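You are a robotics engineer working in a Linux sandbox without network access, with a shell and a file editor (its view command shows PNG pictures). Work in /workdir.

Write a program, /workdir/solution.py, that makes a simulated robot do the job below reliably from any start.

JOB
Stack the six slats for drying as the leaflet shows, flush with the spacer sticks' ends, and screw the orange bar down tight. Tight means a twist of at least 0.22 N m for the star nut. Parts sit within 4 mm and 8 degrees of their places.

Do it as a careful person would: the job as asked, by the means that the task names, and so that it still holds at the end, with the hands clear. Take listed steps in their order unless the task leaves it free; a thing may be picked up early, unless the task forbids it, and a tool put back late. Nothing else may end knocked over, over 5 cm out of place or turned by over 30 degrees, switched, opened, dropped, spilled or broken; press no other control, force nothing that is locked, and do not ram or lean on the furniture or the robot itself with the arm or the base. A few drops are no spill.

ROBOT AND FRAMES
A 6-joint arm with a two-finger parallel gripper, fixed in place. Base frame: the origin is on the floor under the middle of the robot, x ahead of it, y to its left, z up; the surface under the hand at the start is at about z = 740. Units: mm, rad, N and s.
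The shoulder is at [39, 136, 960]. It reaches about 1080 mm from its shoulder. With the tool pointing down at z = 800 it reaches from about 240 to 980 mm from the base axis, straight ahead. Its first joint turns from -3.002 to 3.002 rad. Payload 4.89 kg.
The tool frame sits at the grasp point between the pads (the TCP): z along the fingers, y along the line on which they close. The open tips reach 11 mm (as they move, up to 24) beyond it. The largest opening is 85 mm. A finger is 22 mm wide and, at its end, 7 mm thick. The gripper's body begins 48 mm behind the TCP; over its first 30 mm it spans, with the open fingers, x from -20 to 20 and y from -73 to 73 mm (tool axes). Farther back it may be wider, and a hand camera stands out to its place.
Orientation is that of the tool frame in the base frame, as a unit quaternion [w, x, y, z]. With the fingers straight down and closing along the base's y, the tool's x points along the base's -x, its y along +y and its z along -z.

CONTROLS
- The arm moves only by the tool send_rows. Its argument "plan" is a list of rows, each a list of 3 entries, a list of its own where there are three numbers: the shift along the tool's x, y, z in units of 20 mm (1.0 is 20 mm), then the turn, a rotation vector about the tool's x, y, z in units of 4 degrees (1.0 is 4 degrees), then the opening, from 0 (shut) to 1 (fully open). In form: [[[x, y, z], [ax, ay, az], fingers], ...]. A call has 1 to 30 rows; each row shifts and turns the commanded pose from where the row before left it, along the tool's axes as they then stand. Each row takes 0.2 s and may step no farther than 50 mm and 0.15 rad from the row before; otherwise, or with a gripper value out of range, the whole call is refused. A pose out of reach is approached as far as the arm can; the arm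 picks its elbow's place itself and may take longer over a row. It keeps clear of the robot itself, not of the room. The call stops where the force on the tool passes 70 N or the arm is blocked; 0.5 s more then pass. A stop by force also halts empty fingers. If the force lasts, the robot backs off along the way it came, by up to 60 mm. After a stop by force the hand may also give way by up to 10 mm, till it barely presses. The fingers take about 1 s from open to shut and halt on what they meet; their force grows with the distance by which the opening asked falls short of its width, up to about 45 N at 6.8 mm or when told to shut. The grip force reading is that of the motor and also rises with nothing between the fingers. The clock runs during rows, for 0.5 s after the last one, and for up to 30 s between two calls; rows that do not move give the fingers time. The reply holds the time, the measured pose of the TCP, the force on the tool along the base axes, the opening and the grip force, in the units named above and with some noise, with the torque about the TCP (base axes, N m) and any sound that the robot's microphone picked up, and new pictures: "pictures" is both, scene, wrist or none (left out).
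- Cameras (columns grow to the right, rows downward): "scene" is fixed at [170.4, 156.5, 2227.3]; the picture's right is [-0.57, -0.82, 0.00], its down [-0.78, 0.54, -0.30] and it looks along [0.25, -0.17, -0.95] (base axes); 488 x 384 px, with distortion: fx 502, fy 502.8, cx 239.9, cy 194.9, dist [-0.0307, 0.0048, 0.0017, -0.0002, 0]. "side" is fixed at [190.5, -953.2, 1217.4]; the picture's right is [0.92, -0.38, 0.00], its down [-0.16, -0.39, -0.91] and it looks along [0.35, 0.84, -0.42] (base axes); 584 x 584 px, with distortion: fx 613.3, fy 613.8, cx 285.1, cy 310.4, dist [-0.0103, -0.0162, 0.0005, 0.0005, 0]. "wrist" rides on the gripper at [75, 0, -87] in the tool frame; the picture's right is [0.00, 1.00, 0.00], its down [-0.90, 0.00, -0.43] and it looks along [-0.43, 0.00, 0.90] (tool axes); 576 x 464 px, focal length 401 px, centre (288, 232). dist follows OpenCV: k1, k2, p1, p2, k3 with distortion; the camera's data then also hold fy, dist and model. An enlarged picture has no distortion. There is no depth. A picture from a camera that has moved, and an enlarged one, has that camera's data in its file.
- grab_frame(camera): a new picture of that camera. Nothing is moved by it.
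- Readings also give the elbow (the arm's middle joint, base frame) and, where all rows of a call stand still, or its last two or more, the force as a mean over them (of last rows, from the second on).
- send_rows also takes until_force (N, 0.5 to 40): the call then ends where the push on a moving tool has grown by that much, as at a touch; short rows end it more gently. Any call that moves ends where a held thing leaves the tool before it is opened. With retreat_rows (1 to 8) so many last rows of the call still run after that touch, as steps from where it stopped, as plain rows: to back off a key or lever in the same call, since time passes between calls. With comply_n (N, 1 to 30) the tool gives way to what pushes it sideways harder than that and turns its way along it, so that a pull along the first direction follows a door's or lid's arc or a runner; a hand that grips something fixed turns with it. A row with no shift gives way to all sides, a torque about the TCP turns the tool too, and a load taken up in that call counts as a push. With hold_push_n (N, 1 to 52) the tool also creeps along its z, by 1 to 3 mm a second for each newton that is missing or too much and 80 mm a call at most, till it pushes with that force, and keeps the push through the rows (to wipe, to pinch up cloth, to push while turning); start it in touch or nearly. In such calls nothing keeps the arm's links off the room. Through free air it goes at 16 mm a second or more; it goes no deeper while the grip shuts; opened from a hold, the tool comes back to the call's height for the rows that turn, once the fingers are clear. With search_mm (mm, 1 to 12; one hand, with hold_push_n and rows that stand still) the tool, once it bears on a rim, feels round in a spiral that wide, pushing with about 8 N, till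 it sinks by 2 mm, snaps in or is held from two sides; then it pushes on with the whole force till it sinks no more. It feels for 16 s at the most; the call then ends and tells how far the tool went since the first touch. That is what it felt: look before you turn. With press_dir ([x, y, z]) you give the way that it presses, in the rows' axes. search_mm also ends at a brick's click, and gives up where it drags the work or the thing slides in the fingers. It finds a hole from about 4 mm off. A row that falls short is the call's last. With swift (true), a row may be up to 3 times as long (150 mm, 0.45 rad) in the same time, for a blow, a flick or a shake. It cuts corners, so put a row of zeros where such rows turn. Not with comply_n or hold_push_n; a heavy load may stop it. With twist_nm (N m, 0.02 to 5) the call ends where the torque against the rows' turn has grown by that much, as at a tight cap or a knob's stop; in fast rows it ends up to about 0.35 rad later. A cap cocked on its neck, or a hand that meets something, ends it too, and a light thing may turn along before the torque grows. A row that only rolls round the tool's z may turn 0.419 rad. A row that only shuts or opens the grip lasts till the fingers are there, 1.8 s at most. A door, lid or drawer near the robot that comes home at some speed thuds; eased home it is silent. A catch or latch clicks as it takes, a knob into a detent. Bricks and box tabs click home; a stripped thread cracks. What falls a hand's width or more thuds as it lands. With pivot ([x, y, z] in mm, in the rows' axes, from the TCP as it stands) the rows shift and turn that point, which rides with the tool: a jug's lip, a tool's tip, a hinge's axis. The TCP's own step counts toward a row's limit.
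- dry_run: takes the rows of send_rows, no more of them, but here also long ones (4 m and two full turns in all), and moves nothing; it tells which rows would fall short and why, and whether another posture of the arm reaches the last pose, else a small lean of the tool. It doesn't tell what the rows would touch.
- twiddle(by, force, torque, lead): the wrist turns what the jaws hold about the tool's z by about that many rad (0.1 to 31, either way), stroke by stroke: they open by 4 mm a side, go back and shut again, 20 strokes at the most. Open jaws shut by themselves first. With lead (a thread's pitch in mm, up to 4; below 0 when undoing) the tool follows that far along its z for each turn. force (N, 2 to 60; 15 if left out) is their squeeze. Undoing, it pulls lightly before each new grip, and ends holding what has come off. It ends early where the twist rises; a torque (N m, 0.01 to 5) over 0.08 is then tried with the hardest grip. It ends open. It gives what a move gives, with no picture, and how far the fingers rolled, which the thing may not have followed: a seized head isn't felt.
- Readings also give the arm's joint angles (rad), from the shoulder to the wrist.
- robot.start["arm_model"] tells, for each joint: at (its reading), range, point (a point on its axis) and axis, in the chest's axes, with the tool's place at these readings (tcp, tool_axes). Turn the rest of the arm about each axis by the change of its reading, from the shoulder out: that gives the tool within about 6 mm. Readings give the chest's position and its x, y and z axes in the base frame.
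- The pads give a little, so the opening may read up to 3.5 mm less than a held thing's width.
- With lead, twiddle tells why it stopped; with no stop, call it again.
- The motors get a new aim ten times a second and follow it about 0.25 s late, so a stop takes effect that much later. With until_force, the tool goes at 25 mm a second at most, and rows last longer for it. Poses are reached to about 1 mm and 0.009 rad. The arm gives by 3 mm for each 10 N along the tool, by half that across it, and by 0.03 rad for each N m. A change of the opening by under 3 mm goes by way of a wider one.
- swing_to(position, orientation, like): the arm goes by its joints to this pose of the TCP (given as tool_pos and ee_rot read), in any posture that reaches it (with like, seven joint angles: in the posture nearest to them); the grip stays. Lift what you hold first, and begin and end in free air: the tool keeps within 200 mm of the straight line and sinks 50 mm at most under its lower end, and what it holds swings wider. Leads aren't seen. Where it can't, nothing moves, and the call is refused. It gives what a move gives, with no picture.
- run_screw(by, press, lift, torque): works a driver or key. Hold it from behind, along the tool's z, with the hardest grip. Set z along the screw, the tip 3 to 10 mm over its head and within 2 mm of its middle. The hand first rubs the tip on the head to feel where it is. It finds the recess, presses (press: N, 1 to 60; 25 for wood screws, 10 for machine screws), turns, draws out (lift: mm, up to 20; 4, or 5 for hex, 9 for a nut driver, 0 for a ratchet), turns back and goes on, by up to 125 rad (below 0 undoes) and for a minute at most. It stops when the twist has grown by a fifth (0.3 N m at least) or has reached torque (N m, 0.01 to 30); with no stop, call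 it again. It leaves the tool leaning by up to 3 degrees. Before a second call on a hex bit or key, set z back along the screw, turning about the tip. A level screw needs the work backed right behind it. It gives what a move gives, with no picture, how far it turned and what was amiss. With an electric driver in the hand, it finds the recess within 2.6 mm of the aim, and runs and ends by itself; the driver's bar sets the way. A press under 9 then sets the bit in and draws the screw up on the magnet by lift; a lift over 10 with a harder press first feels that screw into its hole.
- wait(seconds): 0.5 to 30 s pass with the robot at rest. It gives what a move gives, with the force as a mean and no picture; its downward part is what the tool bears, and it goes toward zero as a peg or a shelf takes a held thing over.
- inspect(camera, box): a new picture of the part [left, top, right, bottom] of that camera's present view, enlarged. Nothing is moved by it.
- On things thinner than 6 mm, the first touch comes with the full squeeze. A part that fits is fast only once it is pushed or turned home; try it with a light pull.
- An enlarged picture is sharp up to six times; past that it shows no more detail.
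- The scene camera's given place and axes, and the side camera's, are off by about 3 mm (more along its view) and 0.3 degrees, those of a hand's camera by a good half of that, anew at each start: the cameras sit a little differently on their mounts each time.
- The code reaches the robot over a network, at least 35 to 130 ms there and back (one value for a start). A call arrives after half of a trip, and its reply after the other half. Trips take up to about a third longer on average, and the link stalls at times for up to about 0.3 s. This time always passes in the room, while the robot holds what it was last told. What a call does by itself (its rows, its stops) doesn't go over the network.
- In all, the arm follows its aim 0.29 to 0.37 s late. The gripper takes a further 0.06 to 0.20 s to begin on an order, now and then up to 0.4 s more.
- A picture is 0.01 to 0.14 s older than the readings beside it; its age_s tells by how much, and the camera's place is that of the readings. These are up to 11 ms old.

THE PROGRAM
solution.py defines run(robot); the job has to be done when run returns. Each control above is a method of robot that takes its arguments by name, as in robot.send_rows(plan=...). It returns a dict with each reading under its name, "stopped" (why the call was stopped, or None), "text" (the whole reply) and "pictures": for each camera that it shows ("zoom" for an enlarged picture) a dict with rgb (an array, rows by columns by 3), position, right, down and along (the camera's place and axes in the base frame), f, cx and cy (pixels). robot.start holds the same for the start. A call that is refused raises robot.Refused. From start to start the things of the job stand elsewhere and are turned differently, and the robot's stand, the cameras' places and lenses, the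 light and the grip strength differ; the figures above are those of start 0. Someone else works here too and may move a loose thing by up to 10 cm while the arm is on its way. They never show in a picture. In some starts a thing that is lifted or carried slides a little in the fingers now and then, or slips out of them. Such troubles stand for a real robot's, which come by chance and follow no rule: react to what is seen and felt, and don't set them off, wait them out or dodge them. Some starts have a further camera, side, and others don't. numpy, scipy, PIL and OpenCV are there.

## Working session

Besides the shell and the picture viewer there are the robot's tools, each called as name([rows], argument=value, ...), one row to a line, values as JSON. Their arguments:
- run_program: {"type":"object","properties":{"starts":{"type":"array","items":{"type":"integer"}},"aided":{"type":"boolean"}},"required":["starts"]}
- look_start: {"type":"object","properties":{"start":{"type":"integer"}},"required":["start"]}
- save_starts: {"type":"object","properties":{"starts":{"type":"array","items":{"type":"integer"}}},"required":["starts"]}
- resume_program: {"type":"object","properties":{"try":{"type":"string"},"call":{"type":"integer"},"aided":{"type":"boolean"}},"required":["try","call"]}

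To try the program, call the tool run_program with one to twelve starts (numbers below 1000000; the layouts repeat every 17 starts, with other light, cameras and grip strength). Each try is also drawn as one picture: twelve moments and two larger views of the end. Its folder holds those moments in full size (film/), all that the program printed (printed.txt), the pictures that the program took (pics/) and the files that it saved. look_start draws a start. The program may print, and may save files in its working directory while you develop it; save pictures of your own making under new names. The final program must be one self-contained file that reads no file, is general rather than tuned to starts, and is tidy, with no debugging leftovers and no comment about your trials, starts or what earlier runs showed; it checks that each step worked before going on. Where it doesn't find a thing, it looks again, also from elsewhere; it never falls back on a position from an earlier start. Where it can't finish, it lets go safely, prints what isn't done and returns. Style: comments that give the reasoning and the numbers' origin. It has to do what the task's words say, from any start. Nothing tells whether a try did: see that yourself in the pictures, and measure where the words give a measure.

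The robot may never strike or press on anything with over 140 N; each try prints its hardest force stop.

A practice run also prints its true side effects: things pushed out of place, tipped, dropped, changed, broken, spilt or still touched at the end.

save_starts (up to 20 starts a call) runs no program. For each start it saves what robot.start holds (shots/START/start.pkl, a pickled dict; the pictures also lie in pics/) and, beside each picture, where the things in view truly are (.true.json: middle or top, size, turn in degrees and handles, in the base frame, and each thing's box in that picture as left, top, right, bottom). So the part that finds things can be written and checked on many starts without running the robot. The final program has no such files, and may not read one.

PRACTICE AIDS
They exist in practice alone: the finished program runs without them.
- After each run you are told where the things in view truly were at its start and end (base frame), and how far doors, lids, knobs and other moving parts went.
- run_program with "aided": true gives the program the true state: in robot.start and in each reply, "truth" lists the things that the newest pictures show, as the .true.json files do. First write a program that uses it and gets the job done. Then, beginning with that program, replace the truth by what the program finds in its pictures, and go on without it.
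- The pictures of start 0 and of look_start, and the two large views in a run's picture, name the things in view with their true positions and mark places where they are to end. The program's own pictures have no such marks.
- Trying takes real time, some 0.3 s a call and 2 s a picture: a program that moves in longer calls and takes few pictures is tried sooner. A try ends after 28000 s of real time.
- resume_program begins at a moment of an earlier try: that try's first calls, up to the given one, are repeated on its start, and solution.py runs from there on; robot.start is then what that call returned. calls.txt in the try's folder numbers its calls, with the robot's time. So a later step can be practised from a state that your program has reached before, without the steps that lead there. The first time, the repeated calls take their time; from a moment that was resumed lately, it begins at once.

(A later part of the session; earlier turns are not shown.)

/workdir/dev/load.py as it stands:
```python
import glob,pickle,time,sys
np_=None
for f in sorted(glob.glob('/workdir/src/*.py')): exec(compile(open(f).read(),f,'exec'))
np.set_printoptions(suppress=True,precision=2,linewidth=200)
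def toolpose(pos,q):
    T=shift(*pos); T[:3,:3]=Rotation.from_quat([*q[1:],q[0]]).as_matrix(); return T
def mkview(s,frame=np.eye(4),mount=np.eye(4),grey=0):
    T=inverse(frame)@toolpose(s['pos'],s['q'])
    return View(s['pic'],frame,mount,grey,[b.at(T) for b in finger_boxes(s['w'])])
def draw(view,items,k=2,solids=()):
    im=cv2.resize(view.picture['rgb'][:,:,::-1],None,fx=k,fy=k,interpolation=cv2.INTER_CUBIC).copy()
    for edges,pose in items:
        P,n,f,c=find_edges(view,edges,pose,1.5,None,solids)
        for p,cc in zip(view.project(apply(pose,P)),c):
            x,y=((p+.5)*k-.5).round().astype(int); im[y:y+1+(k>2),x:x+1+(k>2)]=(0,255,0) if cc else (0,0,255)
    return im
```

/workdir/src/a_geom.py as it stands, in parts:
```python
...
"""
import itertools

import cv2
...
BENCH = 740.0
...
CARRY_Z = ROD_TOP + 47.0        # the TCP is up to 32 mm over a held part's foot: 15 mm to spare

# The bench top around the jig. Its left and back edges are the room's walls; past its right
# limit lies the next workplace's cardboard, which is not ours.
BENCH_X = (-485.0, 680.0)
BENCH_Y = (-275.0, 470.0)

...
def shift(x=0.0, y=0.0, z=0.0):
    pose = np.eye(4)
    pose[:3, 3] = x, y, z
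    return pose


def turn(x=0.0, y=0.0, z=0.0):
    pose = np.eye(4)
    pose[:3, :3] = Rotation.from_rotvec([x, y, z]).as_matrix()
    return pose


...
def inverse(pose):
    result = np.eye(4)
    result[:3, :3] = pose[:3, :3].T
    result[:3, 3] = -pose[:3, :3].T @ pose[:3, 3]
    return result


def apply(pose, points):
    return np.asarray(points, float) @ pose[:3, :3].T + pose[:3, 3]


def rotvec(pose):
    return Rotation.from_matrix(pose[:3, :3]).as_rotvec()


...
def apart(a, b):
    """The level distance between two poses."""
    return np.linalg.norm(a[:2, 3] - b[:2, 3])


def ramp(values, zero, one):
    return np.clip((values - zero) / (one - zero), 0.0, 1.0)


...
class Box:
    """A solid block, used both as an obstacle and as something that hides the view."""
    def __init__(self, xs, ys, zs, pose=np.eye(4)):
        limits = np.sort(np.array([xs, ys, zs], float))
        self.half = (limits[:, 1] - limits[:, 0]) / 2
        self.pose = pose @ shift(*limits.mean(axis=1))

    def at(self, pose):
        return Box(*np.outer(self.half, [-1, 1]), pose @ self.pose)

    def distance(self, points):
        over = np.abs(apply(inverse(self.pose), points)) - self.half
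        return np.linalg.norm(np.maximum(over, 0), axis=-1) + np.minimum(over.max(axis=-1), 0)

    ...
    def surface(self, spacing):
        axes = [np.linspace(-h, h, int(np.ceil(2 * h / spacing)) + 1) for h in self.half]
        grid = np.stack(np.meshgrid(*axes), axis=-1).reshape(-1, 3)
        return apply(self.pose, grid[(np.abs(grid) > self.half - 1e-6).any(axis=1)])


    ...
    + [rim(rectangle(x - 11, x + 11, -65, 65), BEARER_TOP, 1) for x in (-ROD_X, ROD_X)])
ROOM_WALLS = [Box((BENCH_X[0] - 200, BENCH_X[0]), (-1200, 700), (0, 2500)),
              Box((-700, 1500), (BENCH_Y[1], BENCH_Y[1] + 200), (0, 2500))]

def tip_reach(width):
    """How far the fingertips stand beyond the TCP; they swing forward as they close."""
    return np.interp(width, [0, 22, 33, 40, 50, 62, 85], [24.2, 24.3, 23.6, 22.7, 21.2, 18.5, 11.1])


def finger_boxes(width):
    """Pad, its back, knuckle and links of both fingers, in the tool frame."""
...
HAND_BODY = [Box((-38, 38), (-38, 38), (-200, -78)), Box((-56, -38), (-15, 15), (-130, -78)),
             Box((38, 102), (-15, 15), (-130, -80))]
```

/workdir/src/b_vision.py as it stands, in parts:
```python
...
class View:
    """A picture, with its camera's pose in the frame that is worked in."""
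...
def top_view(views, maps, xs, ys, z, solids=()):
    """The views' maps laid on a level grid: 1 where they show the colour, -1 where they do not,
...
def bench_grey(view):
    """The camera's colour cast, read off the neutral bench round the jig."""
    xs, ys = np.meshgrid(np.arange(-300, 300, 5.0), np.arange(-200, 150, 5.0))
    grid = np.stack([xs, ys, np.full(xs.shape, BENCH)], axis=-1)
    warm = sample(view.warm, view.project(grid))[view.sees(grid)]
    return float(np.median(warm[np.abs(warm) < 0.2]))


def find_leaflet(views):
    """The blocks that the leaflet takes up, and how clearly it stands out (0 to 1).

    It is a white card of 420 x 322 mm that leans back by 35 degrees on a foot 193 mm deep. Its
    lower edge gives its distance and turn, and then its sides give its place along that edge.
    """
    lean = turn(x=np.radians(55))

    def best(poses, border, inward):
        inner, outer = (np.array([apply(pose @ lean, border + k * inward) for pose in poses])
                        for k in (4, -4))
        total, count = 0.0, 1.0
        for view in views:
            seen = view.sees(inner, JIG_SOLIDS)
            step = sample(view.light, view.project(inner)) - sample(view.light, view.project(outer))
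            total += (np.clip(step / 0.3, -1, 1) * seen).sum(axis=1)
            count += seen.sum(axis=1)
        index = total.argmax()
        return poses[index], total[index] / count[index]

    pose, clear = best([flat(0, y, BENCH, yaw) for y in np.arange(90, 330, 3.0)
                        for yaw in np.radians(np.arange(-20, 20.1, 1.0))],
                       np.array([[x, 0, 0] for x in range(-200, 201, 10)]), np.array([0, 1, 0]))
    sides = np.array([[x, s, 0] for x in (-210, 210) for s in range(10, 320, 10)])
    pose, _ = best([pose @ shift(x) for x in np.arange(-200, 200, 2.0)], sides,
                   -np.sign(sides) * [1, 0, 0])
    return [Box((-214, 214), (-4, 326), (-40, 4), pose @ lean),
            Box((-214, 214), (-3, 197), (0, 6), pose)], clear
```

```bash
cd /workdir && cat > src/c_arm.py <<'E'


# --------------------------------------------------------------------------------------- arm

# The arm's build, as robot.start["arm_model"] gives it.
SHOULDER = np.array([60.0, 0.0, 960.0])     # on the first joint's axis
SIDE_STEP = 134.0               # the hand works this far to the left of that axis
WRIST_LINK = 100.0
HAND_LENGTH = 242.0             # from the wrist's centre to the TCP
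LONGEST_SPAN = 805.0            # upper arm and forearm are 817 mm; the elbow stays a little bent
LAST_JOINT_RANGE = 2.95         # its stops are at 3.05
WRIST_RADIUS = 60.0


class Setback(Exception):
    """A step did not work out, and may be tried again after a new look."""


def posture(tool):
    """For a tool pose in the base frame: the first and the last joint's angles, the span from
    shoulder to forearm's end, and the places of the three wrist joints."""
    wrist = tool[:3, 3] - HAND_LENGTH * tool[:3, 2]
    dx, dy, _ = wrist - SHOULDER
    first = np.arctan2(dy, dx) - np.arcsin(min(1.0, SIDE_STEP / np.hypot(dx, dy)))
    left = np.array([-np.sin(first), np.cos(first), 0.0])
    link = np.cross(tool[:3, 2], left)
    link /= np.linalg.norm(link)
    last = np.arctan2(tool[:3, 0] @ np.cross(link, tool[:3, 2]), -tool[:3, 0] @ link)
    inner = wrist - WRIST_LINK * link
    forearm = inner - SIDE_STEP * left
    return first, last, np.linalg.norm(forearm - SHOULDER), np.array([wrist, inner, forearm])


@functools.lru_cache(maxsize=None)
def hand_points(width):
    return np.concatenate([box.surface(6.0) for box in finger_boxes(width)]
                          + [box.surface(12.0) for box in HAND_BODY])


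def clearance(points, obstacles):
    """The least distance from points to obstacles, as far as it is under 40 mm."""
    low, high = points.min(axis=0) - 40, points.max(axis=0) + 40
    return min([40.0] + [box.distance(points).min() for box in obstacles
                         if (box.low < high).all() and (box.high > low).all()])


def between(a, b, share, spin=0.0):
    """The pose that share of the way from a to b, turning by about spin round the vertical."""
    rest = rotvec(inverse(turn(z=spin) @ a) @ b)
    pose = turn(z=share * spin) @ a @ turn(*(share * rest))
    pose[:3, 3] = a[:3, 3] + share * (b[:3, 3] - a[:3, 3])
    return pose


def at_height(pose, z):
    return shift(z=z - pose[2, 3]) @ pose


class Hand:
    """Moves the tool to poses in the bench frame, and takes pictures with its camera.

    Rows are steps from the robot's last aim, which it does not report; so the aim is kept here,
    and drawn toward the measured pose after each call.
    """

    def __init__(self, robot):
        self.robot = robot
        self.frame, self.mount, self.grey = np.eye(4), np.eye(4), 0.0
        self.opening = 85.0
        self.read(robot.start)
        self.aim = self.pose

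    def pose_in(self, reply):
        w, x, y, z = reply["ee_rot"]
        pose = shift(*reply["tool_pos"])
        pose[:3, :3] = Rotation.from_quat([x, y, z, w]).as_matrix()
        return inverse(self.frame) @ pose

    def read(self, reply):
        self.reply, self.pose, self.width = reply, self.pose_in(reply), reply["width"]
        self.force = self.frame[:3, :3].T @ (reply.get("mean force") or reply["wrist_force"])

    def use_frame(self, frame):
        self.aim = inverse(frame) @ self.frame @ self.aim
        self.frame = frame
        self.read(self.reply)

    def view(self, reply):
        fingers = [box.at(self.pose_in(reply)) for box in finger_boxes(reply["width"])]
        return View(reply["pictures"]["wrist"], self.frame, self.mount, self.grey, fingers)

    def reaches(self, pose):
        _, last, span, _ = posture(self.frame @ pose)
        return 230 < span <= LONGEST_SPAN and abs(last) < LAST_JOINT_RANGE

    def within_reach(self, pose):
        """The pose, drawn in toward the robot if it is too far."""
        inward = (apply(inverse(self.frame), SHOULDER) - pose[:3, 3]) * [1, 1, 0]
        while posture(self.frame @ pose)[2] > LONGEST_SPAN:
            pose = shift(*(3 * inward / np.linalg.norm(inward))) @ pose
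        return pose

    def room(self, pose, width, obstacles):
        """The clearance of the hand and the wrist."""
        joints = apply(inverse(self.frame), posture(self.frame @ pose)[3])
        return min([clearance(apply(pose, hand_points(round(width))), obstacles)]
                   + [box.distance(joints).min() - WRIST_RADIUS for box in obstacles
                      if box.high[2] > CARRY_Z])

    def line(self, start, goal, step):
        """Poses at most step mm and 0.13 rad apart. The turn goes the way round that keeps the
        last joint between its stops, which is not always the shorter one."""
        (first0, last0, *_), (first1, last1, *_) = (posture(self.frame @ p) for p in (start, goal))
        spin = (first1 - first0) - (last1 - last0)
        rest = np.linalg.norm(rotvec(inverse(turn(z=spin) @ start) @ goal))
        count = int(max(np.linalg.norm(goal[:3, 3] - start[:3, 3]) / step,
                        (abs(spin) + rest) / 0.13)) + 1
        return [between(start, goal, (k + 1) / count, spin) for k in range(count)]

    def follow(self, poses, still=0, picture=False, **options):
        """Runs through the poses and rests for some rows. Returns whether it felt a touch."""
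        rows, previous = [], self.aim
        for pose in [*poses, *[poses[-1] if poses else self.aim] * still]:
            step = inverse(previous) @ pose
            rows.append(([(step[:3, 3] / 20).round(6).tolist(),
                          (rotvec(step) / np.radians(4)).round(6).tolist(),
                          float(self.opening / 85)], pose))
            previous = pose
        while rows:
            call, rows = rows[:30], rows[30:]
            shown = {"pictures": "wrist"} if picture and not rows else {}
            self.read(self.robot.send_rows(plan=[row for row, _ in call], **options, **shown))
            error = inverse(call[-1][1]) @ self.pose
            astray = np.linalg.norm(error[:3, 3]) > 5 or np.linalg.norm(rotvec(error)) > 0.05
            stopped = self.reply["stopped"]
            if stopped or astray:
                self.aim = self.pose
                if stopped and "as was asked" in stopped:
                    return True
                raise Setback(stopped or "the arm fell short of its aim")
            self.aim = between(call[-1][1], self.pose, 0.5)
        return False

    def move(self, goal, step=40.0, **options):
        return self.follow(self.line(self.aim, goal, step), **options)

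    def feel(self, goal, step=1.0, force=3.0, **options):
        """Moves until a touch. The arm stops 0.3 s late and is as stiff as 3.3 N a mm, so rows of
        1 mm add about 5 N to the force asked for."""
        return self.move(goal, step, until_force=force, **options)

    def settle(self, goal, within=0.4):
        """Comes to rest on a pose more closely than one move does."""
        for _ in range(4):
            self.move(goal, 10.0)
            if (apart(self.pose, goal) < within
                    and np.linalg.norm(rotvec(inverse(goal) @ self.pose)) < 0.005):
                break

    def grip(self, opening):
        self.opening = min(opening, 85.0)
        self.follow([], still=3)

    def look(self):
        """A picture at rest; the first row lets the arm, which lags, catch up."""
        self.follow([], still=1, picture=True)
        return self.view(self.reply)

    def twiddle(self, **options):
        self.read(self.robot.twiddle(**options))
        self.aim, self.opening = self.pose, self.width
        return self.reply["text"]
E
python3 - <<'E'
p='/workdir/src/a_geom.py'; s=open(p).read()
s=s.replace("import itertools\n","import functools\nimport itertools\n")
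s=s.replace('''        self.pose = pose @ shift(*limits.mean(axis=1))
''','''        self.pose = pose @ shift(*limits.mean(axis=1))
        extent = np.abs(self.pose[:3, :3]) @ self.half
        self.low, self.high = self.pose[:3, 3] - extent, self.pose[:3, 3] + extent
''')
open(p,'w').write(s)
E
cat > dev/t6.py <<'E'
exec(open('/workdir/dev/load.py').read())
CAL=pickle.load(open('/workdir/dev/cal.pkl','rb'))
for i in CAL:
    D=pickle.load(open(f'/workdir/runs/009_start{i}/S.pkl','rb')); S={s['tag']:s for s in D['S']}
    f,m=CAL[i]; g=bench_grey(mkview(S['b0'],f,m))
    V=[mkview(S[k],f,m,g) for k in ('s0','s1')]
    xs,ys=np.arange(-640,-250,2.),np.arange(-200,200,5.)
    raw=top_view(V,[(v.warm+1)/2 for v in V],xs,ys,BENCH)
    ev=top_view(V,[ramp(v.warm,-0.05,-0.2).astype(np.float32) for v in V],xs,ys,BENCH)
    c=np.cumsum(ev.mean(0)); k=c.argmax()
    print(i,xs[k]+1,round(c[k],1),np.median(raw,0)[50:110:4])
E
python3 dev/t6.py
```

```text
0 -639.0 -0.1 [-0.08 -0.08 -0.08 -0.08 -0.08 -0.08 -0.08 -0.08 -0.01 -0.01 -0.01 -0.01 -0.    0.35  0.36]
3 -639.0 -0.1 [-0.07 -0.08 -0.08 -0.08 -0.08 -0.08 -0.09 -0.09 -0.02 -0.02 -0.02 -0.02 -0.02 -0.02 -0.01]
4 -639.0 -0.0 [-0.08 -0.08 -0.08 -0.09 -0.09 -0.09 -0.09 -0.09 -0.02 -0.02 -0.02 -0.02 -0.02 -0.02 -0.01]
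5 -639.0 -0.1 [-0.08 -0.08 -0.08 -0.09 -0.09 -0.09 -0.09 -0.09 -0.03 -0.03 -0.03 -0.03 -0.03 -0.02 -0.02]
8 -639.0 -0.1 [-0.09 -0.08 -0.09 -0.09 -0.09 -0.09 -0.09 -0.09 -0.03 -0.03 -0.03 -0.03 -0.02 -0.02 -0.02]
11 -639.0 -0.0 [-0.09 -0.09 -0.09 -0.09 -0.09 -0.09 -0.09 -0.09 -0.01 -0.02 -0.02 -0.02 -0.02 -0.02 -0.01]
14 -639.0 -0.0 [-0.07 -0.07 -0.07 -0.08 -0.07 -0.07 -0.07 -0.08 -0.03 -0.03 -0.03 -0.03 -0.02  0.36  0.36]
15 -639.0 -0.0 [-0.07 -0.06 -0.06 -0.07 -0.06 -0.06 -0.07 -0.08 -0.01 -0.01 -0.01 -0.01  0.35  0.36  0.34]
```

```bash
cd /workdir && cat >> src/b_vision.py <<'E'


def find_wall(views):
    """The x of the room's wall, which ends the bench on the left: the wall's paint is bluer than
    the bench by about 0.06. If it is not seen, it is taken to be past the limits of the search."""
    xs, ys = np.arange(BENCH_X[0], -250, 2.0), np.arange(-200, 200, 5.0)
    warm = top_view(views, [(np.clip(view.warm, -0.12, 0) + 1) / 2 for view in views], xs, ys, BENCH)
    step = np.convolve(np.median(warm, axis=0), np.repeat([1, -1], 15) / 15, "valid")
    return xs[step.argmax() + 15] if step.max() > 0.025 else BENCH_X[0]
E
python3 - <<'E'
p='/workdir/src/a_geom.py'; s=open(p).read()
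i=s.index('# The bench top around the jig.'); j=s.index('BENCH_Y =')
s=s[:i]+'''# The stretch of bench that is searched for parts; farther right lies the next job's cardboard.
BENCH_X = (-600.0, 680.0)
'''+s[j:]
i=s.index('ROOM_WALLS ='); j=s.index('def tip_reach')
s=s[:i]+'\n\n'+s[j:]
open(p,'w').write(s)
p='/workdir/src/b_vision.py'; s=open(p).read()
s=s.replace('''    return [Box((-214, 214), (-4, 326), (-40, 4), pose @ lean),
            Box((-214, 214), (-3, 197), (0, 6), pose)], clear''','''    return [Box((-216, 216), (-4, 326), (-40, 7), pose @ lean),
            Box((-216, 216), (-7, 195), (0, 6), pose)], clear''')
open(p,'w').write(s)
E
sed -i 's/^    xs,ys=np.arange(-640.*/    print(i,find_wall(V)); continue/' dev/t6.py; python3 dev/t6.py
```

```text
0 -478.0
3 -478.0
4 -480.0
5 -478.0
8 -478.0
11 -478.0
14 -478.0
15 -478.0
```

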